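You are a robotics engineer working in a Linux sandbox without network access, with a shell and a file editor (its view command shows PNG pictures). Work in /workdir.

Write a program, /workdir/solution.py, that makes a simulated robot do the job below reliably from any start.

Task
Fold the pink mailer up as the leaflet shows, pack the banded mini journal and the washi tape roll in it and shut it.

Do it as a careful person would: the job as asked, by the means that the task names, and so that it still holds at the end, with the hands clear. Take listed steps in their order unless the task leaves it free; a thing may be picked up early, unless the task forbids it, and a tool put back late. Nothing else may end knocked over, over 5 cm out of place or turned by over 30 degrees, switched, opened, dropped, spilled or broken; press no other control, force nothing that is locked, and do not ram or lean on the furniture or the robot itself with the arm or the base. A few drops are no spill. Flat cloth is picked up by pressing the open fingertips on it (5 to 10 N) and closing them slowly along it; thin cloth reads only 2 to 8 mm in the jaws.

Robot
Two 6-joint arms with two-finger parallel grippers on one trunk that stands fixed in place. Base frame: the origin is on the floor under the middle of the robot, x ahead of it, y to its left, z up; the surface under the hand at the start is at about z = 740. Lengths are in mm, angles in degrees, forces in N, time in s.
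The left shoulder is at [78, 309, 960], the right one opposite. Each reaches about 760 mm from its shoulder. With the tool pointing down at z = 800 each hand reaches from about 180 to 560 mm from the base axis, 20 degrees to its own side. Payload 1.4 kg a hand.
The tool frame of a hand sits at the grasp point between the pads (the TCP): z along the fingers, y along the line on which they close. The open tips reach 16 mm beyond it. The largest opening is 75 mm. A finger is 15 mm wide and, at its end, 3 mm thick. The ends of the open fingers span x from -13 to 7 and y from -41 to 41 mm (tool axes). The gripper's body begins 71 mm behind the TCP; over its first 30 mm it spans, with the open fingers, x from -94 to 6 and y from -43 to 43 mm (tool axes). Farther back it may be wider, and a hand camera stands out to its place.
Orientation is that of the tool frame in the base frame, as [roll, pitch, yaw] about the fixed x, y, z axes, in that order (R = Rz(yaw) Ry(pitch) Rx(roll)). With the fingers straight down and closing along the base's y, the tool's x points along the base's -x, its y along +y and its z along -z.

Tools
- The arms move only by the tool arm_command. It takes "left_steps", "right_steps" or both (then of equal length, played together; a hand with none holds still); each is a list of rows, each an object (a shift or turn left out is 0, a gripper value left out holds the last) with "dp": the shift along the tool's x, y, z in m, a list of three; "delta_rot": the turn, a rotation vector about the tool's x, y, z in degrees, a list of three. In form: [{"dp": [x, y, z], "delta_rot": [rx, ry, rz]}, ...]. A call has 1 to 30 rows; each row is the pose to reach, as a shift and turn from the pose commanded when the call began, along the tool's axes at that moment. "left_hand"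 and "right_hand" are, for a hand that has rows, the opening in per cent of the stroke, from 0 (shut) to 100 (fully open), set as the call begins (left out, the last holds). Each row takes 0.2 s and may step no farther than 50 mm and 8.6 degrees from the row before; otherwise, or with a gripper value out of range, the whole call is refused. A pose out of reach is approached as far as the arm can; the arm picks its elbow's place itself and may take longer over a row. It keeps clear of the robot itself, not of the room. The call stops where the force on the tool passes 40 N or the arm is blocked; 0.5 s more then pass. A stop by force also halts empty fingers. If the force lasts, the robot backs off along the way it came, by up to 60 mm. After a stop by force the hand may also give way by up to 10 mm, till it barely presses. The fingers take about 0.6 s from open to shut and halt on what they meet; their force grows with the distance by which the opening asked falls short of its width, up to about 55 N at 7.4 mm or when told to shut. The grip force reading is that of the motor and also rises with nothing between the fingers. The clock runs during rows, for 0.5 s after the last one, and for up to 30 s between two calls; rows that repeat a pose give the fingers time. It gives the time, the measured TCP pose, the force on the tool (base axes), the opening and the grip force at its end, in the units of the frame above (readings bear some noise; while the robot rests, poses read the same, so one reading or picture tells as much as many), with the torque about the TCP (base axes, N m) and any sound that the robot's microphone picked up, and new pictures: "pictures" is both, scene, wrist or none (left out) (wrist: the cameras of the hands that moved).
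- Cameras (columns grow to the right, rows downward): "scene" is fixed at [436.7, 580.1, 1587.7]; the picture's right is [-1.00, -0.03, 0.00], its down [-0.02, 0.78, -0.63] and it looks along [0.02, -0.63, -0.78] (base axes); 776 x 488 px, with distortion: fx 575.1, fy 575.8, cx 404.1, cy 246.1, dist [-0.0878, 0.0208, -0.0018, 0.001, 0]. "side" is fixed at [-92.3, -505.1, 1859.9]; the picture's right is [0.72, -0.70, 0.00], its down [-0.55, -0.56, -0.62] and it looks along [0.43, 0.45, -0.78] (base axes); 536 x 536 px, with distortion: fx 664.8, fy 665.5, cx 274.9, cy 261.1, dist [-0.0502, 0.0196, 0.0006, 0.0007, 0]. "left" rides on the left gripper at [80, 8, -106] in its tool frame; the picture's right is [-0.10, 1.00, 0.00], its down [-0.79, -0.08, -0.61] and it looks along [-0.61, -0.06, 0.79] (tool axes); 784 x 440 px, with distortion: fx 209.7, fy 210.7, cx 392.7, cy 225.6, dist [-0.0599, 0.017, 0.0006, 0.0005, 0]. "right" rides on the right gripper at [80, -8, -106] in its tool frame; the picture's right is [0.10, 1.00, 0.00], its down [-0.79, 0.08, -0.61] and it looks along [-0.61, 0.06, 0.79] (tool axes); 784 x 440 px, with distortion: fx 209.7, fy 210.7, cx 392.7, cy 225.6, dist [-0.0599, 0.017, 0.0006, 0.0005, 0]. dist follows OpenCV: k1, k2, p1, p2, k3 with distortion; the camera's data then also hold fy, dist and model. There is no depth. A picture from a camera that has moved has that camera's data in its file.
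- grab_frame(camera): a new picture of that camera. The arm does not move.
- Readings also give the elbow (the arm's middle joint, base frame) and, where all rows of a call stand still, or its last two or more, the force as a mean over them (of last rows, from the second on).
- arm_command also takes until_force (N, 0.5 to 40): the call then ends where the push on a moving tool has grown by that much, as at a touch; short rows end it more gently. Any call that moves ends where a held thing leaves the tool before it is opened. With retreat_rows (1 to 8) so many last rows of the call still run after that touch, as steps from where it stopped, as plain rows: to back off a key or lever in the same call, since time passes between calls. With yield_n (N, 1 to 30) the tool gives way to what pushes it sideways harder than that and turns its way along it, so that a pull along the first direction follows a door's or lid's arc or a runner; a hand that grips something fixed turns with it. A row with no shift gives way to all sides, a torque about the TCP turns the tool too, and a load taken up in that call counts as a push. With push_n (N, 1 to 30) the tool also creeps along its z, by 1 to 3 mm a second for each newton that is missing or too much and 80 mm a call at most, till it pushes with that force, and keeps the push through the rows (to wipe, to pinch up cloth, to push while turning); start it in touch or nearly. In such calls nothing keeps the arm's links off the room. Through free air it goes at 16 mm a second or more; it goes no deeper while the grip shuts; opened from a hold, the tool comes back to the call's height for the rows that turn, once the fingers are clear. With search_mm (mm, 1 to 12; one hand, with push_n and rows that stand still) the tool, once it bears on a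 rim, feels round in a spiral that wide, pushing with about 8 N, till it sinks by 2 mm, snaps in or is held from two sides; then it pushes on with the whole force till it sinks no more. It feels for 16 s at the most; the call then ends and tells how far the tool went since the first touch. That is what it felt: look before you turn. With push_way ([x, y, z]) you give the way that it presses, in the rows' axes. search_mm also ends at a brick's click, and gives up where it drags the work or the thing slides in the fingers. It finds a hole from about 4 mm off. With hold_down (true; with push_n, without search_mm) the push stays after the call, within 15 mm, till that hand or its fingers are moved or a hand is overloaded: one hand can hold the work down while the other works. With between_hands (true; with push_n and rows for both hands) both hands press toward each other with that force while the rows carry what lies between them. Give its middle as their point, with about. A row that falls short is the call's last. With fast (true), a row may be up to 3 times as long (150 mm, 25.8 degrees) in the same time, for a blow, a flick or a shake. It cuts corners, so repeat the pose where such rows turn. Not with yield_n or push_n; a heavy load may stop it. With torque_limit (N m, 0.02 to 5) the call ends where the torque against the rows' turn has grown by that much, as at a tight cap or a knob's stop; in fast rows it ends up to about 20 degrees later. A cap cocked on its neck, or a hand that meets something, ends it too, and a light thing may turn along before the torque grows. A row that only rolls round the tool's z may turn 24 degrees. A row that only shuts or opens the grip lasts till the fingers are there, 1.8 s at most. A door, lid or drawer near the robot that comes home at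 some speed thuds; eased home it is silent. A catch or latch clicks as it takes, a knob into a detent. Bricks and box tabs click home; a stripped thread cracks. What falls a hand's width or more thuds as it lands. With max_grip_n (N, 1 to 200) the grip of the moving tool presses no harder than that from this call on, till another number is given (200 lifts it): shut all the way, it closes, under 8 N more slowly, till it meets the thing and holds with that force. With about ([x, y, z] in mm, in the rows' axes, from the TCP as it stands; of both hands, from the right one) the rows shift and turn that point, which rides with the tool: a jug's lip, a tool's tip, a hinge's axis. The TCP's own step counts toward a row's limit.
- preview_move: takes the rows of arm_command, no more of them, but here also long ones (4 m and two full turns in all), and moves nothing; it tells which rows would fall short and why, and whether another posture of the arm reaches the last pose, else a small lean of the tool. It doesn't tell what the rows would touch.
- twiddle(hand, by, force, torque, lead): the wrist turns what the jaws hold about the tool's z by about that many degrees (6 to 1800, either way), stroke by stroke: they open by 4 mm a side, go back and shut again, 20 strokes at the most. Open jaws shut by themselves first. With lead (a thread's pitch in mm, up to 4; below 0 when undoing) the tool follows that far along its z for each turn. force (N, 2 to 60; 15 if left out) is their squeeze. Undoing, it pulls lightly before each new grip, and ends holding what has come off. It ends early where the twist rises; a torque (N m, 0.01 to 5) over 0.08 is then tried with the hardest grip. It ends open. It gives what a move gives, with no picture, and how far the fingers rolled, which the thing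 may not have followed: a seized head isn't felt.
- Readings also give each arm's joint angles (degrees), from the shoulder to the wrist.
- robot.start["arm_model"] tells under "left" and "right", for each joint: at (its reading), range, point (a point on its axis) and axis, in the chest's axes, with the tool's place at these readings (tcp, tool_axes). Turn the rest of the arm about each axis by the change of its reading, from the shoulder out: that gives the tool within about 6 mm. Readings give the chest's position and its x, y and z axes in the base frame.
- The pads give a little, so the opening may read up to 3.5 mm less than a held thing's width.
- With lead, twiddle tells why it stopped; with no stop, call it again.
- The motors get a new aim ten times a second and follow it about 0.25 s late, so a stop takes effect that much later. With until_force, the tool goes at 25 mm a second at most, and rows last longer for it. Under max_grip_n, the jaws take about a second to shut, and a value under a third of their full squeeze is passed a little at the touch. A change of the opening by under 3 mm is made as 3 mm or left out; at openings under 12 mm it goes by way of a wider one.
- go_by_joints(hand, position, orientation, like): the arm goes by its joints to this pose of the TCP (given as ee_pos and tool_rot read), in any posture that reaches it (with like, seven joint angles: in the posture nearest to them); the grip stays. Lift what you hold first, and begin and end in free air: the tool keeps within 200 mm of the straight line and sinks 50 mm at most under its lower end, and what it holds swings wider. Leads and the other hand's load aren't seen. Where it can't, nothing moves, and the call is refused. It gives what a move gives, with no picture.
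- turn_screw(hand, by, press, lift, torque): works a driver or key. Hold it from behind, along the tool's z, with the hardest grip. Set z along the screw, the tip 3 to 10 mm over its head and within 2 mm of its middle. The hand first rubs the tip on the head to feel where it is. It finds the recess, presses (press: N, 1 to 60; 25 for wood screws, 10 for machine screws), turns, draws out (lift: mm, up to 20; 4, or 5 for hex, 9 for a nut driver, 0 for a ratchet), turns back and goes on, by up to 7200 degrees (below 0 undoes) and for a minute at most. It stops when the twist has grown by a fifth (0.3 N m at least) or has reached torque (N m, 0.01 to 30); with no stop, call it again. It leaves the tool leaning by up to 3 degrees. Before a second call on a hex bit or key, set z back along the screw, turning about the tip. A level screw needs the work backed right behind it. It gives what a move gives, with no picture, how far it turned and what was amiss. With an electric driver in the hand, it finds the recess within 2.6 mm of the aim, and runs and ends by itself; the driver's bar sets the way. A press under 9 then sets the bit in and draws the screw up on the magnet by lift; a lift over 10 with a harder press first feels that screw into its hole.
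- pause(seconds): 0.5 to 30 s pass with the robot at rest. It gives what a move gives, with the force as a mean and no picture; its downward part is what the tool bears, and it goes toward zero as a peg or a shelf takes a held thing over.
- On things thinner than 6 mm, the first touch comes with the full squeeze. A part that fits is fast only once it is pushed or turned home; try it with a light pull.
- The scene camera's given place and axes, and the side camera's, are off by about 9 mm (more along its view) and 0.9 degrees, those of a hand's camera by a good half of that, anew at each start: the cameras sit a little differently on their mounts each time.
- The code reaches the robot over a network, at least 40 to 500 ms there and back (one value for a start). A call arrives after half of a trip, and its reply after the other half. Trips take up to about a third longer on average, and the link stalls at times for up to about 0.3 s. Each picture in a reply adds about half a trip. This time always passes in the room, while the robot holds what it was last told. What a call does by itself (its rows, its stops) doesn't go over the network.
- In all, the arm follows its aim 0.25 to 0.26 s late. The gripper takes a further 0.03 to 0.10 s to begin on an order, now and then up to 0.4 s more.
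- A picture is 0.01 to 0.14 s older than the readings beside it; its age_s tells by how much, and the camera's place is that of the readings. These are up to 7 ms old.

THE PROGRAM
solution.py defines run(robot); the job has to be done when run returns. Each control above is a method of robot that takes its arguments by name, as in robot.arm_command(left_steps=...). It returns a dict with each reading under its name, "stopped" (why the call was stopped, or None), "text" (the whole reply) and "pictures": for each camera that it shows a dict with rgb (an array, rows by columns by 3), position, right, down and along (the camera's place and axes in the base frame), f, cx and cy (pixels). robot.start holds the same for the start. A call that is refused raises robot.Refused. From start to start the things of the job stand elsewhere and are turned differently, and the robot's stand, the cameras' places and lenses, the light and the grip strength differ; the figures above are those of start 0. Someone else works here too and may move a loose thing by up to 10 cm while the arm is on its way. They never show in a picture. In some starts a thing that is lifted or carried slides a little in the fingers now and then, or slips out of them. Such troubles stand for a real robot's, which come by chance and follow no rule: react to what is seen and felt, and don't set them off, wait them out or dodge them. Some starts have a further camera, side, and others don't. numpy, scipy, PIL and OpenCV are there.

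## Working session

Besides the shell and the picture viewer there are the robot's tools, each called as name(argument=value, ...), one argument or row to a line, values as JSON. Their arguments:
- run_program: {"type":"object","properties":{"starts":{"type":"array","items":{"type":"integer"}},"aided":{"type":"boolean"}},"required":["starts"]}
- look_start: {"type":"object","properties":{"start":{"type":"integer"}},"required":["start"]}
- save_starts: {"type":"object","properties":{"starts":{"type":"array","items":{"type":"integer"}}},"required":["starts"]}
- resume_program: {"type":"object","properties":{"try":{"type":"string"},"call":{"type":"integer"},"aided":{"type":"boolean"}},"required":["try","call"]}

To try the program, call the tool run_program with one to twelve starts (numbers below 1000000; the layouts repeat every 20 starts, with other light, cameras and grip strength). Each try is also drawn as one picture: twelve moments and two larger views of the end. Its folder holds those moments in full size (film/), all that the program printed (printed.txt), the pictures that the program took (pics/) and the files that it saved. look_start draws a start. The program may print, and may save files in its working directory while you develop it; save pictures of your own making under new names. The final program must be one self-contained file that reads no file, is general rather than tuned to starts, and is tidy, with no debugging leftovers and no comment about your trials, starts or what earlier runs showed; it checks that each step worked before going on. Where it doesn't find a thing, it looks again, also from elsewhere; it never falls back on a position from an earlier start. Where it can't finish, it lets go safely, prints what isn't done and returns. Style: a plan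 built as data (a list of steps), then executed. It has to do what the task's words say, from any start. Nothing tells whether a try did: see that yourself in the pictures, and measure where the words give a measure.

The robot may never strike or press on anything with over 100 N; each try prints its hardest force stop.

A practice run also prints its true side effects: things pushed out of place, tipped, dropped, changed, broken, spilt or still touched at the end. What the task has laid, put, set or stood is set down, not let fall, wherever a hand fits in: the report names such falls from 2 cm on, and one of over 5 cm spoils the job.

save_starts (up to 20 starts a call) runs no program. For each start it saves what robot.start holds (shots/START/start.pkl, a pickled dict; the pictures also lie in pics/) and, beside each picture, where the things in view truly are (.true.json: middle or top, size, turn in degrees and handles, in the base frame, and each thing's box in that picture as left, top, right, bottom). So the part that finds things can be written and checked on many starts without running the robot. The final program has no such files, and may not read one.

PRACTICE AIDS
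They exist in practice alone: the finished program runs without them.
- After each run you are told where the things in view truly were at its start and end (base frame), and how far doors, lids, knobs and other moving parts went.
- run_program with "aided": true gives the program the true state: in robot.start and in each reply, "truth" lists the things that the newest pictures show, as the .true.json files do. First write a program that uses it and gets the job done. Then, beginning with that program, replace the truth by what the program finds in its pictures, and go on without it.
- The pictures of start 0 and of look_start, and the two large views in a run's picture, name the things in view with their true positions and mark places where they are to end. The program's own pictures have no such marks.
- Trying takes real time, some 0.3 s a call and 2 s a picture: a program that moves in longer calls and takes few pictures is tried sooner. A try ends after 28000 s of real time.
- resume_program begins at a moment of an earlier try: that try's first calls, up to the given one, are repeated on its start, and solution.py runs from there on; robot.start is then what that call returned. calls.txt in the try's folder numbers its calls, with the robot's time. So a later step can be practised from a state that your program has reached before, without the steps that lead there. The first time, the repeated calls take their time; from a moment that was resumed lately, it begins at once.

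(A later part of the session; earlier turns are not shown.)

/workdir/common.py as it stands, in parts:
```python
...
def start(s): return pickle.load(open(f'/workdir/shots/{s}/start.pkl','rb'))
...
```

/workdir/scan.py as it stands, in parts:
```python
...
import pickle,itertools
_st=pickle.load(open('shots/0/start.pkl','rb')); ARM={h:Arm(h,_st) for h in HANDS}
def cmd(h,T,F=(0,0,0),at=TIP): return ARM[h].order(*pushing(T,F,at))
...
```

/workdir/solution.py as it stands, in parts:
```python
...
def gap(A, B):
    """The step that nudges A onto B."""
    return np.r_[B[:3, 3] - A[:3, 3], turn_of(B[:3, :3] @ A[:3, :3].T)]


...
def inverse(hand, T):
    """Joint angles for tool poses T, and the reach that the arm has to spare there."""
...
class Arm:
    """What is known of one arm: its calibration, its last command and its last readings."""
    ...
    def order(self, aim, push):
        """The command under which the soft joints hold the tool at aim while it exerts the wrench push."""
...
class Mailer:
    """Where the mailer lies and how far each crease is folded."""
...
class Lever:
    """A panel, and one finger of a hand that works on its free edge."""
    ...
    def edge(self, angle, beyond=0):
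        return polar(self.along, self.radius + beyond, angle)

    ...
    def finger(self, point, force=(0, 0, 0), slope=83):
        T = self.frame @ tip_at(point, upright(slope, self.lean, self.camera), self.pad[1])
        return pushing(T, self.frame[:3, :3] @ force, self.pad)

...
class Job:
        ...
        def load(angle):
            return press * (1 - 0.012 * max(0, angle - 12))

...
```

```bash
cd /workdir && cat > t4.py <<'EOF'
from solution import *
L=pickle.load(open('runs/042_start0/log.pkl','rb'))
for n,k,r in L:
    if r.get('stopped'): print(n,r['stopped'],r['right_ee_pos'],r['right_joint angles'])
d=pickle.load(open('runs/042_start0/st_55.pkl','rb')); a=Arm('right',pickle.load(open('shots/0/start.pkl','rb'))); a.__dict__.update(d['right'])
lever=Lever(Mailer(d['frame'],d['angles']),'back',97,55.3,1,35); foot=lever.edge(0)
for F in ((0,0,0),(0,0,-3),(0,-3,-3),(0,-6,-3.5),(0,-10,-4)):
    T,w=lever.finger(foot,F); c=a.order(T,w); c0=a.order(T,w*0); print(F,gap(c0,c),inverse('right',c),inverse('right',c)[0]-inverse('right',c0)[0])
EOF
python3 t4.py
```

```text
69 stopped in row 17 (right hand): the arm was blocked (hand on something outside); the commanded pose is now the measured one [460.4, 81.5, 765.8] [37.3, 64.1, 0.0, 58.7, 36.7, 57.8, -47.6]
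(0, 0, 0) [0. 0. 0. 0. 0. 0.] (array([ 37.4,  64.1,  58.5,  38.7,  57.4, -46.9]), np.float64(38.887742294275654)) [0. 0. 0. 0. 0. 0.]
(0, 0, -3) [ -7.1  -8.6 -14.8  -2.3   1.6  -0.3] (array([ 37.4,  65.3,  59.2,  39.6,  58.4, -46.9]), np.float64(39.966701335137486)) [0.  1.1 0.6 0.9 0.9 0. ]
(0, -3, -3) [-31.5 -10.8 -20.1  -3.6   6.8   0.3] (array([ 38.2,  65.7,  59.7,  43. ,  56.3, -46. ]), np.float64(40.97753077198723)) [ 0.8  1.5  1.2  4.4 -1.1  0.9]
(0, -6, -3.5) [-56.8 -15.2 -25.7  -5.5  12.2   0.8] (array([ 39. ,  66.2,  60.4,  46.7,  54.4, -45.1]), np.float64(42.186015416296925)) [ 1.6  2.1  1.9  8.  -3.   1.8]
(0, -10, -4) [-89.3 -21.2 -29.3  -7.9  19.4   1.1] (array([ 40.1,  66.9,  61.3,  51.4,  51.9, -43.9]), np.float64(43.76042137967278)) [ 2.6  2.8  2.8 12.8 -5.6  3. ]
```

```bash
cd /workdir; ls; wc src/*.py
```

```text
D2.pkl
a2.py
a2b.py
a3.py
box.py
common.py
e1.py
e10.py
e11.py
e12.py
e13.py
e2.py
e3.py
e4.py
e5.py
e6.py
e7.py
e8.py
e9.py
explib.py
feas.py
feas2.py
g1.py
geo.py
guardS.pkl
kin.py
lay.py
lib0.py
mk.sh
mont.py
pics
prof.py
rect.py
runs
s1.py
s2.py
s3.py
s4.py
s5.py
s6.py
s7.py
scan.py
shots
solution.py
src
start0
t1.py
t2.py
t3.py
t4.py
v
vis0.py
xl.py
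  314  1767 13297 src/a_core.py
   91   550  3805 src/b_model.py
  212  1272 10343 src/d_skills.py
   56   214  3072 src/dev.py
   19   145  1229 src/old_nick.py
   44   299  2316 src/old_pry.py
  736  4247 34062 total
```

```bash
cd /workdir; cat src/a_core.py src/b_model.py
```

```text
import cv2
import numpy as np
from scipy.spatial import cKDTree
from scipy.spatial.transform import Rotation

TABLE = 740.0
HANDS = ('left', 'right')
SIDE = {'left': -1, 'right': 1}


class Trouble(Exception):
    """A step did not go as it should."""


# ---------------------------------------------------------------- frames

def rot(x=0.0, y=0.0, z=0.0):
    """Rigid motion that turns by a rotation vector in degrees."""
    T = np.eye(4)
    T[:3, :3] = cv2.Rodrigues(np.radians([x, y, z]))[0]
    return T


def shift(x=0.0, y=0.0, z=0.0):
    T = np.eye(4)
    T[:3, 3] = x, y, z
    return T


def turn_of(T):
    return np.degrees(Rotation.from_matrix(T[..., :3, :3]).as_rotvec())


def nudged(T, step):
    """T shifted by step[:3] and turned about its own origin by step[3:], both along the outer axes."""
    return shift(*(T[:3, 3] + step[:3])) @ rot(*step[3:]) @ shift(*-T[:3, 3]) @ T


def gap(A, B):
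    """The step that nudges A onto B."""
    return np.r_[B[:3, 3] - A[:3, 3], turn_of(B[:3, :3] @ A[:3, :3].T)]


def apply(T, points):
    return np.asarray(points, float) @ T[:3, :3].T + T[:3, 3]


def on_table(x, y, yaw):
    return shift(x, y, TABLE) @ rot(z=yaw)


def place_of(T):
    return np.array([T[0, 3], T[1, 3], np.degrees(np.arctan2(T[1, 0], T[0, 0]))])


def sin(degrees):
    return np.sin(np.radians(degrees))


def cos(degrees):
    return np.cos(np.radians(degrees))


inv = np.linalg.inv


# ---------------------------------------------------------------- the arms

DOWN = np.diag([-1.0, 1, -1, 1])
JOINT_LOW = np.array([-148, -88, 2, -88, 2, -118.0])
JOINT_HIGH = np.array([173, 118, 175, 88, 178, 118.0])
JOINT_REST = np.array([0, 0, 90, 90, 90, 0.0])
STIFFNESS = np.array([80, 80, 80, 10, 10, 10.0]) * 1000
PIVOTS = np.array([[60, 0, 919.1], [80, 0, 960], [80, 0, 1224], [325, 0, 1284], [325, 0, 1210], [325, 0, 1210]])
TCP_AT_REST = np.array([281, 0, 1043.7])
WRIST = np.array([-44, 0, -166.3])
TIP = np.array([7.0, 0, 16])
BEAM = np.array([[-100, -400, 805], [160, 400, 890]])
STROKE = 75.0


def forward(hand, q):
    """Tool pose at joint angles q, with each joint's pivot and axis."""
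    s = -SIDE[hand]
    axes = np.array([[0, 0, -s], [0, 1, 0], [0, 1, 0], [0, 1, 0], [s, 0, 0], [0, 0, s]], float)
    T, pivots, turned = np.eye(4), [], []
    for pivot, axis, angle in zip(PIVOTS + [0, 300 * s, 0], axes, q - JOINT_REST):
        pivots.append(apply(T, pivot))
        turned.append(T[:3, :3] @ axis)
        T = T @ shift(*pivot) @ rot(*axis * angle) @ shift(*-pivot)
    return T @ shift(*TCP_AT_REST + [0, 300 * s, 0]) @ DOWN, np.array(pivots), np.array(turned)


def inverse(hand, T):
    """Joint angles for tool poses T, and the reach that the arm has to spare there."""
    s = -SIDE[hand]
    R = T[..., :3, :3]
    wrist = T[..., :3, 3] + R @ WRIST - [60, 300 * s, 960]
    swing = np.arctan2(wrist[..., 1], wrist[..., 0])
    c, n = np.cos(swing)[..., None], np.sin(swing)[..., None]
    Q = R @ DOWN[:3, :3]
    out, across = c * Q[..., 0, :] + n * Q[..., 1, :], c * Q[..., 1, :] - n * Q[..., 0, :]
    pitch = np.arctan2(out[..., 2], Q[..., 2, 2])
    x = np.hypot(wrist[..., 0], wrist[..., 1]) - 20 + 74 * np.sin(pitch)
    z = wrist[..., 2] + 74 * np.cos(pitch)
    upper, fore, span = 264, np.hypot(245, 60), np.hypot(x, z)
    bend = np.arccos(np.clip((span ** 2 - upper ** 2 - fore ** 2) / (2 * upper * fore), -1, 1))
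    shoulder = np.arctan2(x, z) - np.arctan2(fore * np.sin(bend), upper + fore * np.cos(bend))
    elbow = bend + np.arctan2(60, 245)
    q = [-s * swing, shoulder, elbow, pitch - shoulder - elbow + np.pi,
         np.pi / 2 - s * np.arcsin(np.clip(across[..., 2], -1, 1)), s * np.arctan2(across[..., 0], across[..., 1])]
    return np.degrees(np.stack(q, -1)), upper + fore - span


def hand_shape(width):
    """The gripper, its camera and the wrist as balls (x, y, z, radius) in the tool frame."""
    balls = []
    for z, back, thick in ((14, -2, 3), (7, -11, 4), (0, -20, 5), (-11, -35, 8), (-22, -50, 12), (-33, -98, 15), (-48, -98, 20)):
        r = thick / 2
        for x in np.linspace(back + r, 7 - r, 2 + int((7 - back) / 12)):
            balls += [(x, s * (width / 2 + r), z - r + 2, r) for s in (-1, 1)]
    balls += [(x, y, -86, 16) for x in np.linspace(-80, -8, 4) for y in np.linspace(-29, 29, 4)]
    balls += [(x, 0, -120, 8) for x in (5, 20, 35, 50, 65)]
    return np.array(balls + [(86, 0, -118, 19), (-44, 0, -125, 34), (-44, 0, -166, 42)])


def arm_shape(hand, q, width):
    T, pivots, axes = forward(hand, q)
    balls = hand_shape(width)
    balls[:, :3] = apply(T, balls[:, :3])
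    motor = [np.r_[pivots[4] + axes[4] * -SIDE[hand] * k, 36] for k in (35, 65)]
    forearm = [np.r_[pivots[3] + (pivots[2] - pivots[3]) * k, 40] for k in np.linspace(0, 1, 6)]
    return np.vstack([balls, motor, forearm])


def off_beam(points):
    return np.linalg.norm(np.maximum(0, np.maximum(BEAM[0] - points, points - BEAM[1])), axis=-1)


def leeway(hand, poses):
    """How easily an arm takes all these poses, in degrees or the like; below zero it can't."""
    poses = np.asarray(poses)
    q, spare = inverse(hand, poses)
    balls = hand_shape(40)[-25:]
    points = np.einsum('...ij,kj->...ki', poses[..., :3, :3], balls[:, :3]) + poses[..., None, :3, 3]
    return min((q - JOINT_LOW).min(), (JOINT_HIGH - q).min(), spare.min() / 2, (off_beam(points) - balls[:, 3]).min() / 3)


class Arm:
    """What is known of one arm: its calibration, its last command and its last readings."""

    def __init__(self, hand, reply):
        self.hand = hand
        self.zero = np.zeros(6)
        self.eye = np.eye(4)
        self.lag = np.zeros(6)
        self.read(reply)
        self.forget()
        self.command[:3, :3] = DOWN[:3, :3]

    def read(self, reply):
        self.reading = shift(*reply[self.hand + '_ee_pos'])
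        self.reading[:3, :3] = Rotation.from_euler('xyz', reply[self.hand + '_tool_rot'], degrees=True).as_matrix()
        self.q = inverse(self.hand, self.reading)[0]
        self.width = reply[self.hand + '_width']
        self.force = np.array(reply[self.hand + '_contact_force'])
        self.torque = np.array(reply[self.hand + '_torque']) * 1000

    def forget(self):
        """Take the place where the arm stands as its command."""
        self.command, self.aim, self.push = self.reading.copy(), self.pose, np.zeros(6)

    @property
    def pose(self):
        return forward(self.hand, self.q + self.zero)[0]

    def order(self, aim, push):
        """The command under which the soft joints hold the tool at aim while it exerts the wrench push."""
        q = inverse(self.hand, aim)[0]
        _, pivots, axes = forward(self.hand, q)
        torques = np.sum(axes * (np.cross(aim[:3, 3] - pivots, push[:3]) + push[3:]), 1)
        q = q + np.degrees(torques / STIFFNESS) - self.zero + self.lag
        return forward(self.hand, np.clip(q, JOINT_LOW, JOINT_HIGH))[0]


def pushing(T, force, at=TIP):
    """A waypoint where the tool exerts force (base axes) at its point at."""
    force = np.asarray(force, float)
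    return T, np.r_[force, np.cross(T[:3, :3] @ at, force)]


class Rig:
    """Moves the two arms in true base coordinates."""

    def __init__(self, robot):
        self.robot = robot
        self.reply = robot.start
        self.arms = {hand: Arm(hand, robot.start) for hand in HANDS}

    def __getitem__(self, hand):
        return self.arms[hand]

    def take(self, reply):
        self.reply = reply
        for arm in self.arms.values():
            arm.read(reply)

    def wait(self, seconds):
        self.take(self.robot.pause(seconds=seconds))

    def rows(self, hand, waypoints, speed, spin):
        arm = self[hand]
        aim, push, command, rows = arm.aim, arm.push, arm.command, []
        for point in waypoints:
            goal, wrench = point if isinstance(point, tuple) else (point, np.zeros(6))
            step, end = gap(aim, goal), arm.order(goal, wrench)
            pace = gap(command, end)
            count = max(np.linalg.norm(step[:3]) / (0.2 * speed), np.linalg.norm(step[3:]) / (0.2 * spin),
                        np.linalg.norm(pace[:3]) / min(40, 8 + 0.2 * speed), np.linalg.norm(pace[3:]) / 7, 1)
            slack = gap(arm.order(aim, push), command)
            for k in np.linspace(0, 1, int(np.ceil(count)) + 1)[1:]:
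                T, w = nudged(aim, step * k), push + (wrench - push) * k
                rows.append((nudged(arm.order(T, w), slack * (1 - k)), T, w))
            aim, push, command = goal, wrench, end
        return rows

    def move(self, paths, speed=100, spin=30, dwell=0, width=None, **options):
        """Follow waypoints {hand: [pose or pushing(...)]} in straight lines; True if nothing stopped the arms."""
        rows = {hand: self.rows(hand, path, speed, spin) for hand, path in paths.items()}
        count = max(map(len, rows.values()))
        for hand, part in rows.items():
            rows[hand] = part + part[-1:] * (count + dwell - len(part))
            if width is not None:
                options[hand + '_hand'] = float(np.clip(width / STROKE * 100, 0, 100))
        for first in range(0, count + dwell, 30):
            for hand, part in rows.items():
                steps = [inv(self[hand].command) @ row[0] for row in part[first:first + 30]]
                options[hand + '_steps'] = [{'dp': (D[:3, 3] / 1000).tolist(), 'delta_rot': turn_of(D).tolist()} for D in steps]
            self.take(self.robot.arm_command(**options))
            for hand, part in rows.items():
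                self[hand].command, self[hand].aim, self[hand].push = part[first:first + 30][-1]
            if self.reply['stopped'] or 'out of reach' in self.reply['text']:
                for hand in (HANDS if self.reply['stopped'] else rows):
                    self[hand].forget()
                return False
        return True

    def learn_lag(self, hand):
        arm = self[hand]
        miss = inverse(hand, arm.aim)[0] - arm.zero - arm.q
        arm.lag = np.clip(arm.lag + 0.8 * miss, -5, 5)
        return np.linalg.norm(apply(arm.pose, TIP) - apply(arm.aim, TIP))

    def settle(self, hand, within=1.5):
        """In free air, bring the fingertips to where they are aimed."""
        for _ in range(3):
            if self.learn_lag(hand) < within:
                break
            self.move({hand: [self[hand].aim]})

    def clearance(self, hand, path, things):
        """The least room that the arm has at each of the joint angles in path."""
        other = self['left' if hand == 'right' else 'right']
        far = arm_shape(other.hand, other.q + other.zero, other.width)
        tree, room = cKDTree(things), []
        for q in path:
            balls = arm_shape(hand, q, self[hand].width)
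            at, radius = balls[:, :3], balls[:, 3]
            between = np.linalg.norm(at[:, None] - far[:, :3], axis=2) - far[:, 3] - 15
            nearest = np.min([tree.query(at)[0], at[:, 2] - TABLE - 12, off_beam(at), between.min(1)], 0)
            room.append((nearest - radius).min())
        return np.array(room)

    def route(self, hand, goal, things):
        """Joint angles along a way to goal that keeps clear of things, the beam and the other arm."""
        start = self[hand].aim
        ends = [inverse(hand, T)[0] for T in (start, goal)]
        wanted = min(15, self.clearance(hand, ends, things).min() - 1)
        out = -SIDE[hand]
        detours = [(0, 0, 0), (0, 0, 35), (0, 50 * out, 35), (0, 0, 80), (0, 90 * out, 60), (30, 0, 140), (-50, 60 * out, 120),
                   (20, 140 * out, 120), (0, 60 * out, 220)]
        choices = sorted(((a, b) for a in detours for b in detours), key=lambda c: np.abs(c).sum())
        best = None
        for a, b in choices:
            vias = [shift(*a) @ start, shift(*b) @ goal]
            if any(leeway(hand, [T]) < 0 for T, d in zip(vias, (a, b)) if any(d)):
                continue
            knots = [ends[0]] + [inverse(hand, T)[0] for T in vias] + [ends[1]]
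            path = [q for p, r in zip(knots, knots[1:]) for q in np.linspace(p, r, 1 + int(np.ceil(np.abs(r - p).max() / 4)))[1:]]
            path = path or ends[1:]
            room = self.clearance(hand, path, things).min()
            if best is None or room > best[0]:
                best = room, path
            if room >= wanted:
                break
        return best[1]

    def travel(self, goals, things, width=None):
        """Take the hands through free air to the poses {hand: pose}."""
        paths = {}
        for hand, goal in goals.items():
            if leeway(hand, [goal]) < -4:
                raise Trouble('the %s hand cannot reach its place' % hand)
            path = [forward(hand, q)[0] for q in self.route(hand, goal, things)]
            paths[hand], last = [], self[hand].aim
            for T, following in zip(path, path[1:] + [None]):
                step = None if following is None else gap(last, following)
                if step is None or np.linalg.norm(step[:3]) > 38 or np.linalg.norm(step[3:]) > 7:
                    paths[hand].append(T)
                    last = T
        if not self.move(paths, speed=200, spin=36, width=width):
            raise Trouble('an arm was stopped on its way')
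        for hand in goals:
            self.learn_lag(hand)


# ---------------------------------------------------------------- the mailer
# Its frame: origin in the middle of the floor, x to the right, y toward the lid.
# A panel's frame: x along its crease, y away from it, z out of its inner face.

CARD = 2.1


def crease(x, y, heading):
    return shift(x, y) @ rot(z=heading - 90)


def mirrored(half):
    return half + [(-x, y) for x, y in half[::-1]]


def panel_table():
    """name: (parent, crease in the parent's frame, outline)"""
    ear = [(3.5, 0), (3.5, 45), (6.5, 48), (39.5, 48), (54.5, 22), (56, 0)]
    wing = [(3.5, 0), (6.5, 13), (16.5, 28), (32.5, 41), (45.5, 49.5), (75.5, 49.5), (92.5, 0)]
    table = {
        'floor': (None, shift(z=CARD / 2), mirrored([(88.3, -51.5), (88.3, 51.5)])),
        'front': ('floor', crease(0, -51.5, -90), mirrored([(85, 0), (85, 57.5), (10, 57.5), (7, 50.5), (2, 47.7)])),
        'back': ('floor', crease(0, 51.5, 90), mirrored([(85, 0), (85, 58)])),
        'lid': ('back', crease(0, 58, 90), mirrored([(77, 0), (77, 100)])),
        'flap': ('lid', crease(0, 100, 90), mirrored([(73, 0), (73, 31.5), (70.3, 41.5), (63, 48.8), (53, 51.5)]))}
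    for side, s in SIDE.items():
        out = 90 - 90 * s
        table.update({
            side + ' front ear': ('front', crease(-85 * s, 0, 180 - out), [(s * x, y) for x, y in ear]),
            side + ' back ear': ('back', crease(85 * s, 0, out), [(-s * x, y) for x, y in ear]),
            side + ' wing': ('lid', crease(77 * s, 0, out), [(-s * x, y) for x, y in wing]),
            side + ' outer': ('floor', crease(88.3 * s, 0, out), mirrored([(53, 0), (53, 57.9)])),
            side + ' top': (side + ' outer', crease(0, 57.9, 90), mirrored([(49, 0), (49, 6.9)])),
            side + ' inner': (side + ' top', crease(0, 6.9, 90), mirrored([(49, 0), (45.5, 56.9), (8.5, 56.9), (8.5, 59.9)]))})
    return table


PANELS = panel_table()
CREASES = [name for name in PANELS if name != 'floor']


def dots_on(outline, step=7):
    outline = np.array(outline, np.float32)
    grid = np.mgrid[-90:91:step, -52:101:step].reshape(2, -1).T
    inside = [p for p in grid if cv2.pointPolygonTest(outline, (float(p[0]), float(p[1])), False) > 0]
    rim = [p for a, b in zip(outline, np.roll(outline, 1, 0)) for p in np.linspace(a, b, 2 + int(np.linalg.norm(b - a) / step))]
    dots = np.array(inside + rim)
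    return np.c_[dots, np.zeros(len(dots))]


DOTS = {name: dots_on(outline) for name, (_, _, outline) in PANELS.items()}


class Mailer:
    """Where the mailer lies and how far each crease is folded."""

    def __init__(self, frame, angles=None):
        self.frame = frame
        self.angles = dict(angles or dict.fromkeys(CREASES, 0.0))

    def hinge(self, name):
        """The frame that a panel would have with its own crease flat."""
        parent, place, _ = PANELS[name]
        return (self.frame if parent is None else self.panel(parent)) @ place

    def panel(self, name):
        return self.hinge(name) @ rot(x=self.angles.get(name, 0))

    def dots(self):
        return np.vstack([apply(self.panel(name), DOTS[name]) for name in PANELS])


def upright(angle, lean, camera):
    """Tool turn in a crease's frame: the fingers lie in the plane at angle about the crease, the wrist
    leans toward the camera's side by lean, and that side is +x or -x."""
    T = np.eye(4)
    T[:3, 2] = -camera * sin(lean), -cos(lean), 0
    T[:3, 0] = camera * cos(lean), -sin(lean), 0
    T[:3, 1] = np.cross(T[:3, 2], T[:3, 0])
    return rot(x=angle) @ T


def tip_at(point, turn, across=0.0):
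    """Tool pose with a fingertip, across off the tool's middle, at point."""
    return shift(*point) @ turn @ shift(*-(TIP + [0, across, 0]))


def polar(along, radius, angle):
    return np.array([along, radius * cos(angle), radius * sin(angle)])
```

```bash
cd /workdir; cat src/d_skills.py src/dev.py e13.py mk.sh
```

```text
# ---------------------------------------------------------------- handling the card

TRAIL = 100


def leaning(hand, heading, lean, spin=0):
    """Tool turn in the mailer's frame: the wrist leans to the front (heading 0) or to the hand's own side (90);
    the camera is on that side, turned further by spin."""
    return rot(z=heading * SIDE[hand]) @ rot(x=lean) @ rot(z=90 + spin * SIDE[hand]) @ DOWN


class Lever:
    """A panel, and one finger of a hand that works on its free edge."""

    def __init__(self, box, name, along, radius, camera, lean, width=28):
        twin = name.endswith('inner')
        self.frame = Mailer(box.frame).hinge(name) @ shift(y=-3.5 * twin)
        panel = inv(self.frame) @ box.panel(name)
        edge = apply(panel, [along, radius, 0])
        self.along, self.camera, self.lean, self.width = along, camera, lean, width
        self.radius, self.angle = np.hypot(*edge[1:]), np.degrees(np.arctan2(edge[2], edge[1]))
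        self.stiffness, self.elastic = (130, 20) if twin else (350, 10)
        self.pad = TIP - [0, camera * width / 2, 0]

    def edge(self, angle, beyond=0):
        return polar(self.along, self.radius + beyond, angle)

    def spring(self, angle):
        """The force across its edge that holds the panel at angle."""
        bend = min(angle - self.angle, 0.55 * self.elastic + 0.45 * angle)
        return self.stiffness * np.radians(max(0, bend)) / self.radius

    def finger(self, point, force=(0, 0, 0), slope=83):
        T = self.frame @ tip_at(point, upright(slope, self.lean, self.camera), self.pad[1])
        return pushing(T, self.frame[:3, :3] @ force, self.pad)

    def felt(self, arm):
        return apply(inv(self.frame) @ arm.pose, self.pad)


def back_off(T, distance):
    return T @ shift(z=-distance)


def down(force):
    return np.array([0, 0, -force])


class Job:
    def __init__(self, robot):
        self.rig = Rig(robot)
        self.box = None

    def reach(self, hand, pose, width=None):
        self.rig.travel({hand: pose}, self.box.dots(), width)

    def go(self, hand, *waypoints, **options):
        return self.rig.move({hand: list(waypoints)}, **options)

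    def view_pose(self, hand):
        s = SIDE[hand]
        return self.box.frame @ tip_at((190 * s, -20, 150), rot(z=0) @ rot(y=10 * s) @ rot(z=90) @ DOWN)

    def park(self, *hands):
        for hand in hands:
            self.reach(hand, self.view_pose(hand))

    def bite(self, hand, name, along, radius, camera, lean, angle, depth=20):
        """Close the jaws on the edge of a raised panel, with the fingers at angle about its crease."""
        C = Mailer(self.box.frame).hinge(name) if name.endswith('inner') else self.box.hinge(name)
        panel = inv(C) @ self.box.panel(name)
        edge = apply(panel, [along, radius, 0])
        skew = max(0, angle - np.degrees(np.arctan2(panel[2, 1], panel[1, 1])))
        up, normal = polar(0, 1, angle), polar(0, 1, angle + 90)
        depth = min(depth, (edge[2] - 1 - 8 * normal[2]) / up[2])
        locked = depth * sin(skew) / cos(skew) + 3 / cos(skew)
        T = C @ tip_at(edge - up * depth + normal * (locked / 2 - 1), upright(angle, lean, camera))
        print('  bite depth %.1f skew %.0f locked %.1f' % (depth, skew, locked))  #dev
        self.reach(hand, back_off(T, depth + 35), locked + 18)
        self.go(hand, back_off(T, depth + 10), speed=60)
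        self.rig.settle(hand)
        self.go(hand, T, speed=20)
        self.peek('in', hand)  #dev
        shut = C @ tip_at(polar(along, np.linalg.norm(edge[1:]) - depth / cos(skew / 2), angle), upright(angle, lean, camera))
        self.go(hand, T, shut, width=0, max_grip_n=200, dwell=3, speed=60)
        self.peek('bitten', hand)  #dev
        return C

    def swing(self, hand, C, by, press=5):
        """Turn what the hand holds about the crease with frame C."""
        T = self.rig[hand].aim
        self.go(hand, *[pushing(C @ rot(x=a) @ inv(C) @ T, down(press)) for a in np.linspace(0, by, 2 + int(abs(by) / 10))], spin=20)
        self.peek('swung %d' % by, hand)  #dev

    def let_go(self, hand, width=30, distance=40):
        T = self.rig[hand].aim
        self.go(hand, T, T, back_off(T, distance), width=width, speed=60)

    def carry(self, hand, place):
        """Slide the mailer, which the hand holds, to place (x, y, yaw)."""
        grasp = inv(self.box.frame) @ self.rig[hand].aim
        way = np.linspace(place_of(self.box.frame), place, 6)[1:]
        self.go(hand, *[on_table(*p) @ grasp for p in way], speed=70, spin=20)
        self.box.frame = on_table(*place)

    def hold(self, hand, x, y, heading=45, lean=35, spin=0, force=20, brace=(0, 0)):
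        """Pin the floor down with the shut fingers; the wrist leans to the front (heading 0) or to its side (90)."""
        def pose(height):
            return self.box.frame @ tip_at((x, y, CARD + height), leaning(hand, heading, lean, spin))

        self.reach(hand, pose(75), 0)
        self.go(hand, pose(10), speed=70)
        self.rig.settle(hand, 2)
        self.go(hand, pose(-2), self.bearing_down(hand, pose(0), force, brace), speed=14)
        self.peek('hold', hand)  #dev

    def bearing_down(self, hand, T, force, brace=(0, 0)):
        """A waypoint that presses down; far out, where the arm is soft, it leans outward a little."""
        outward = T[:3, 3] - [60, -300 * SIDE[hand], T[2, 3]]
        for slant in np.arange(0, 0.21, 0.04):
            push = self.box.frame[:3, :3] @ (*brace, -force) + outward / np.linalg.norm(outward) * slant * force
            trail = np.linalg.norm(gap(T, self.rig[hand].order(*pushing(T, push)))[:3])
            if trail < TRAIL:
                break
        return pushing(T, push * min(1, TRAIL / trail))

    def unhold(self, hand):
        T = self.rig[hand].aim
        self.go(hand, shift(z=3) @ T, shift(z=75) @ T, speed=70)

    def load_share(self, hand):
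        """Where the table bears on the open fingers: +1 on the one at +y, -1 on the other."""
        arm = self.rig[hand]
        R = arm.pose[:3, :3]
        moment = arm.torque - np.cross(R @ TIP, arm.force)
        return moment @ np.cross(R[:, 1], [0, 0, 1]) / max(arm.force[2], 5) / (arm.width / 2)

    def pry(self, hand, lever, roll=26, press=24, grip=8):
        """Start a flat panel up: one fingertip stands on the card behind the crease, the other
        pinches the panel's edge, and the hand rolls over the first."""
        edge, camera, width = lever.edge(lever.angle), lever.camera, 74
        foot = edge[1] + 4.5 - width

        def stand(angle, opening, height=0, force=0):
            T = lever.frame @ tip_at((lever.along, foot, CARD / 2 + height), upright(90 + angle, lever.lean, camera), camera * opening / 2)
            return pushing(T, down(force), TIP + [0, camera * opening / 2, 0])

        def load(angle):
            return press * (1 - 0.012 * max(0, angle - 12))

        angle = -2
        self.reach(hand, stand(angle, width, edge[2] + 30)[0], width)
        self.go(hand, stand(angle, width, edge[2] + 9), speed=50)
        self.rig.settle(hand, 1)
        self.go(hand, stand(angle, width, -2), stand(angle, width, 0, press), speed=14)
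        for _ in range(6):
            share = camera * self.load_share(hand)
            print('  share %.2f' % share, end='')  #dev
            if -0.1 < share < (0.6 if edge[2] < 5 else 2):
                break
            angle += 0.8 * np.clip(0.25 - share, -1, 1)
            self.go(hand, stand(angle, width, 0, press))
        self.go(hand, stand(angle, width - 5, 0, press), width=0, max_grip_n=grip, dwell=8)
        self.peek('pinched %.1f' % angle, hand)  #dev
        held = self.rig[hand].width
        if held > 40:
            self.go(hand, *[stand(a, held, 0, load(a)) for a in np.linspace(angle, roll, 5)[1:]], spin=15)
            self.peek('rolled', hand)  #dev
            held = self.rig[hand].width
            self.go(hand, stand(roll / 2, held, 0, load(0) * 0.8), spin=20)
        self.go(hand, stand(roll / 2, held, 0, 3), stand(roll / 2, held, 3), stand(roll / 3, held, 25),
                width=min(STROKE, held + 14), speed=40)

    def push_over(self, hand, lever, goal, stay=0, sunk=10, tilt=95):
        """Get one finger behind a panel that stands a little up, and push it round its crease to goal."""
        arm, start = self.rig[hand], lever.angle
        sunk = min(sunk, lever.edge(start)[2] - 1)

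        def slope(angle):
            return np.clip(angle + 25, 83, tilt)

        def tip(angle):
            return lever.edge(angle) - polar(0, sunk, max(angle, slope(angle))) + polar(0, CARD / 2, angle - 90)

        def bearing(angle, lead):
            across = lever.spring(angle) * lever.radius / np.linalg.norm(tip(angle)[1:])
            skew = np.clip(slope(angle) - angle, 0, 65)
            force = polar(0, across, angle + 90) - polar(0, across * sin(skew) / cos(skew) + skew / 40, angle)
            return lever.finger(tip(angle) + polar(0, lead, angle + 90), force, slope(angle))

        behind = tip(start) + (0, 5, 0)
        self.reach(hand, lever.finger(behind + (0, 3, sunk + 25), slope=slope(start))[0], lever.width)
        self.go(hand, lever.finger(behind + (0, 1, sunk + 8), slope=slope(start)), speed=50)
        self.rig.settle(hand, 1)
        self.go(hand, lever.finger(behind, slope=slope(start)), bearing(start, 0), speed=25)
        last, lead = start, 2
        for angle in list(np.linspace(start, goal, 2 + int((goal - start) / 45))[1:]) + [goal] * 2:
            self.go(hand, *[bearing(a, lead) for a in np.linspace(last, angle, 2 + int((angle - last) / 10))[1:]], speed=40)
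            self.peek('pushed %d lead %.0f' % (angle, lead), hand)  #dev
            short = (tip(angle) - lever.felt(arm)) @ polar(0, 1, angle + 90) + 0.6 * lever.spring(angle)
            last, lead = angle, np.clip(lead + 0.9 * short, -5, 20)
            if angle == goal and short < 2:
                break
        if stay:
            self.rig.wait(stay)
        rest = 0.6 * (goal - lever.elastic)
        lever.angle = rest
        away = tip(rest) + polar(0, 4, slope(rest) - 90)
        self.go(hand, *[bearing(a, 0) for a in np.linspace(goal, rest, 5)[1:]], lever.finger(away, slope=slope(rest)),
                lever.finger(away + polar(0, sunk + 25, slope(rest)), slope=slope(rest)), speed=60)


# ---------------------------------------------------------------- development only
import pickle, os
np.set_printoptions(precision=1, suppress=True, linewidth=200)
OFF0={'left':np.array([-1.11,1.81,-2.35,3.59,-.2,-.48]),'right':np.array([-.45,.94,-.58,1.54,.99,-.12])}
def things(r):
    t=r.get('truth')
    if isinstance(t,dict): t=t.get('things',t)
    return {x['name']:x for x in t or []}
def tname(n):
    return 'pink mailer '+{'front':'front wall','back':'back wall','lid':'lid','flap':'tuck flap'}.get(n,n.replace('wing','lid wing').replace('outer','outer wall').replace('inner','inner wall').replace('top','wall top'))
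def short(n): return ''.join(w[0] for w in n.split()) if ' ' in n else n[:2]
class Spy:
    """counts calls, logs replies"""
    Refused=Exception
    def __init__(s,robot,n=0): s.r=robot; s.n=n; s.start=robot.start; s.log=[]; s.Refused=robot.Refused
    def __getattr__(s,k):
        def f(**a):
            r=getattr(s.r,k)(**a); s.n+=1; s.log.append((s.n,k,r))
            if r.get('stopped'): print(s.n,'STOP',r['stopped'][:70])
            for l in r['text'].split('\n'):
                if 'out of reach' in l or 'sound' in l or 'heard' in l: print(s.n,'!!',l[:150])
            return r
        return f
class DevJob(Job):
    def __init__(s,robot,state=None):
        Job.__init__(s,Spy(robot))
        if state:
            d=pickle.load(open('/workdir/runs/%s/st_%d.pkl'%state,'rb')); s.rig.robot.n=state[1]
            for h in HANDS: s.rig[h].__dict__.update(d[h])
            s.box=Mailer(d['frame'],d['angles']); s.__dict__.update(d['more'])
        else:
            t=things(robot.start)['pink mailer']; s.box=Mailer(on_table(*t['centre'][:2],t['yaw']))
            for h in HANDS: s.rig[h].zero=OFF0[h]; s.rig[h].aim=s.rig[h].pose
    def mark(s,tag=''):
        n=s.rig.robot.n; d={h:s.rig[h].__dict__ for h in HANDS}
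        d.update(frame=s.box.frame,angles=s.box.angles,more={k:v for k,v in s.__dict__.items() if k not in ('rig','box')})
        pickle.dump(d,open('st_%d.pkl'%n,'wb')); print('MARK',n,tag)
    def peek(s,tag='',hand=None,cam='scene',update=False):
        r=s.rig.robot.grab_frame(camera=cam); t=things(r); o=[]
        for n in CREASES:
            if tname(n) in t:
                a=t[tname(n)]['now']
                if abs(a-s.box.angles[n])>=1.5 or (update and abs(a)>=2): o.append('%s=%.0f'%(short(n),a))
                if update: s.box.angles[n]=a
        if 'pink mailer' in t:
            m=t['pink mailer']; mid=np.array(m['centre'][:2]); F=on_table(*mid,m['yaw']); d=place_of(inv(s.box.frame)@F)
            if np.abs(d).max()>=1.5 or m['tilt']>1: o.append('moved %s'%d+(' tilt %s'%m['tilt'] if m['tilt']>1 else ''))
            if update: s.box.frame=F
        if hand:
            a=s.rig[hand]; R=s.box.frame[:3,:3].T
            o.append('| err %s F %s w %.1f'%(R@(apply(a.pose,TIP)-apply(a.aim,TIP)),R@a.force,a.width))
        print(s.rig.robot.n,tag,' '.join(o))
    def look(s,*a,**k): s.peek('look',update=True)
    def dump(s): pickle.dump(s.rig.robot.log,open('log.pkl','wb'))
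def nick(j,hand,lever,thrust):
    r=j.rig; arm=r[hand]
    def P(t): j.peek(t,hand); print('      L',r['left'].force, 'pad',lever.felt(arm))
    foot = lever.edge(0) * (1, 1, 0)
    j.reach(hand, lever.finger(foot + (0, 5, 35))[0], lever.width)
    j.go(hand, lever.finger(foot + (0, 5, 12)), speed=50); r.settle(hand, 1)
    j.go(hand, lever.finger(foot + (0, 5, -3)), lever.finger(foot + (0, 5, -1), (0, 0, -3)),
              lever.finger(foot + (0, 0, -1), (0, -3, -3)), lever.finger(foot + (0, 0, -1), (0, -thrust, -4)), speed=14); P('thrust')
    bias=lever.felt(arm)-foot; bias[2]=0
    for a in (3,8,14,20,27,35):
        j.go(hand,lever.finger(lever.edge(a)+bias, (0,-thrust*cos(a),lever.spring(a)+1.5-thrust*sin(a)*0.4)),speed=30); P(a)
        p=lever.felt(arm)-bias
        if r.reply['stopped'] or np.linalg.norm(p[1:])<38 or p[2]>36: break
    j.go(hand, lever.finger(lever.edge(42, 3)), lever.finger(lever.edge(42, 3) + (0, 5, 15)), speed=60); j.look()
def run(robot):
    j=DevJob(robot,('031_start0',33))
    j.hold('left',10,15,85,33,-80,force=21,brace=(0,-6)); j.mark()
    nick(j,'right',Lever(j.box,'front',-35,57.5,-1,25),10); j.mark()
    j.unhold('left'); j.park('right'); j.look(); j.hold('left',20,0,75,33,30,force=21,brace=(0,6))
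    nick(j,'right',Lever(j.box,'back',97,55.3,1,35),10); j.mark()
    j.dump()
#!/bin/sh
cd /workdir; cat src/a_core.py src/b_model.py src/d_skills.py src/dev.py $1 > solution.py; python3 -c "import solution"
```

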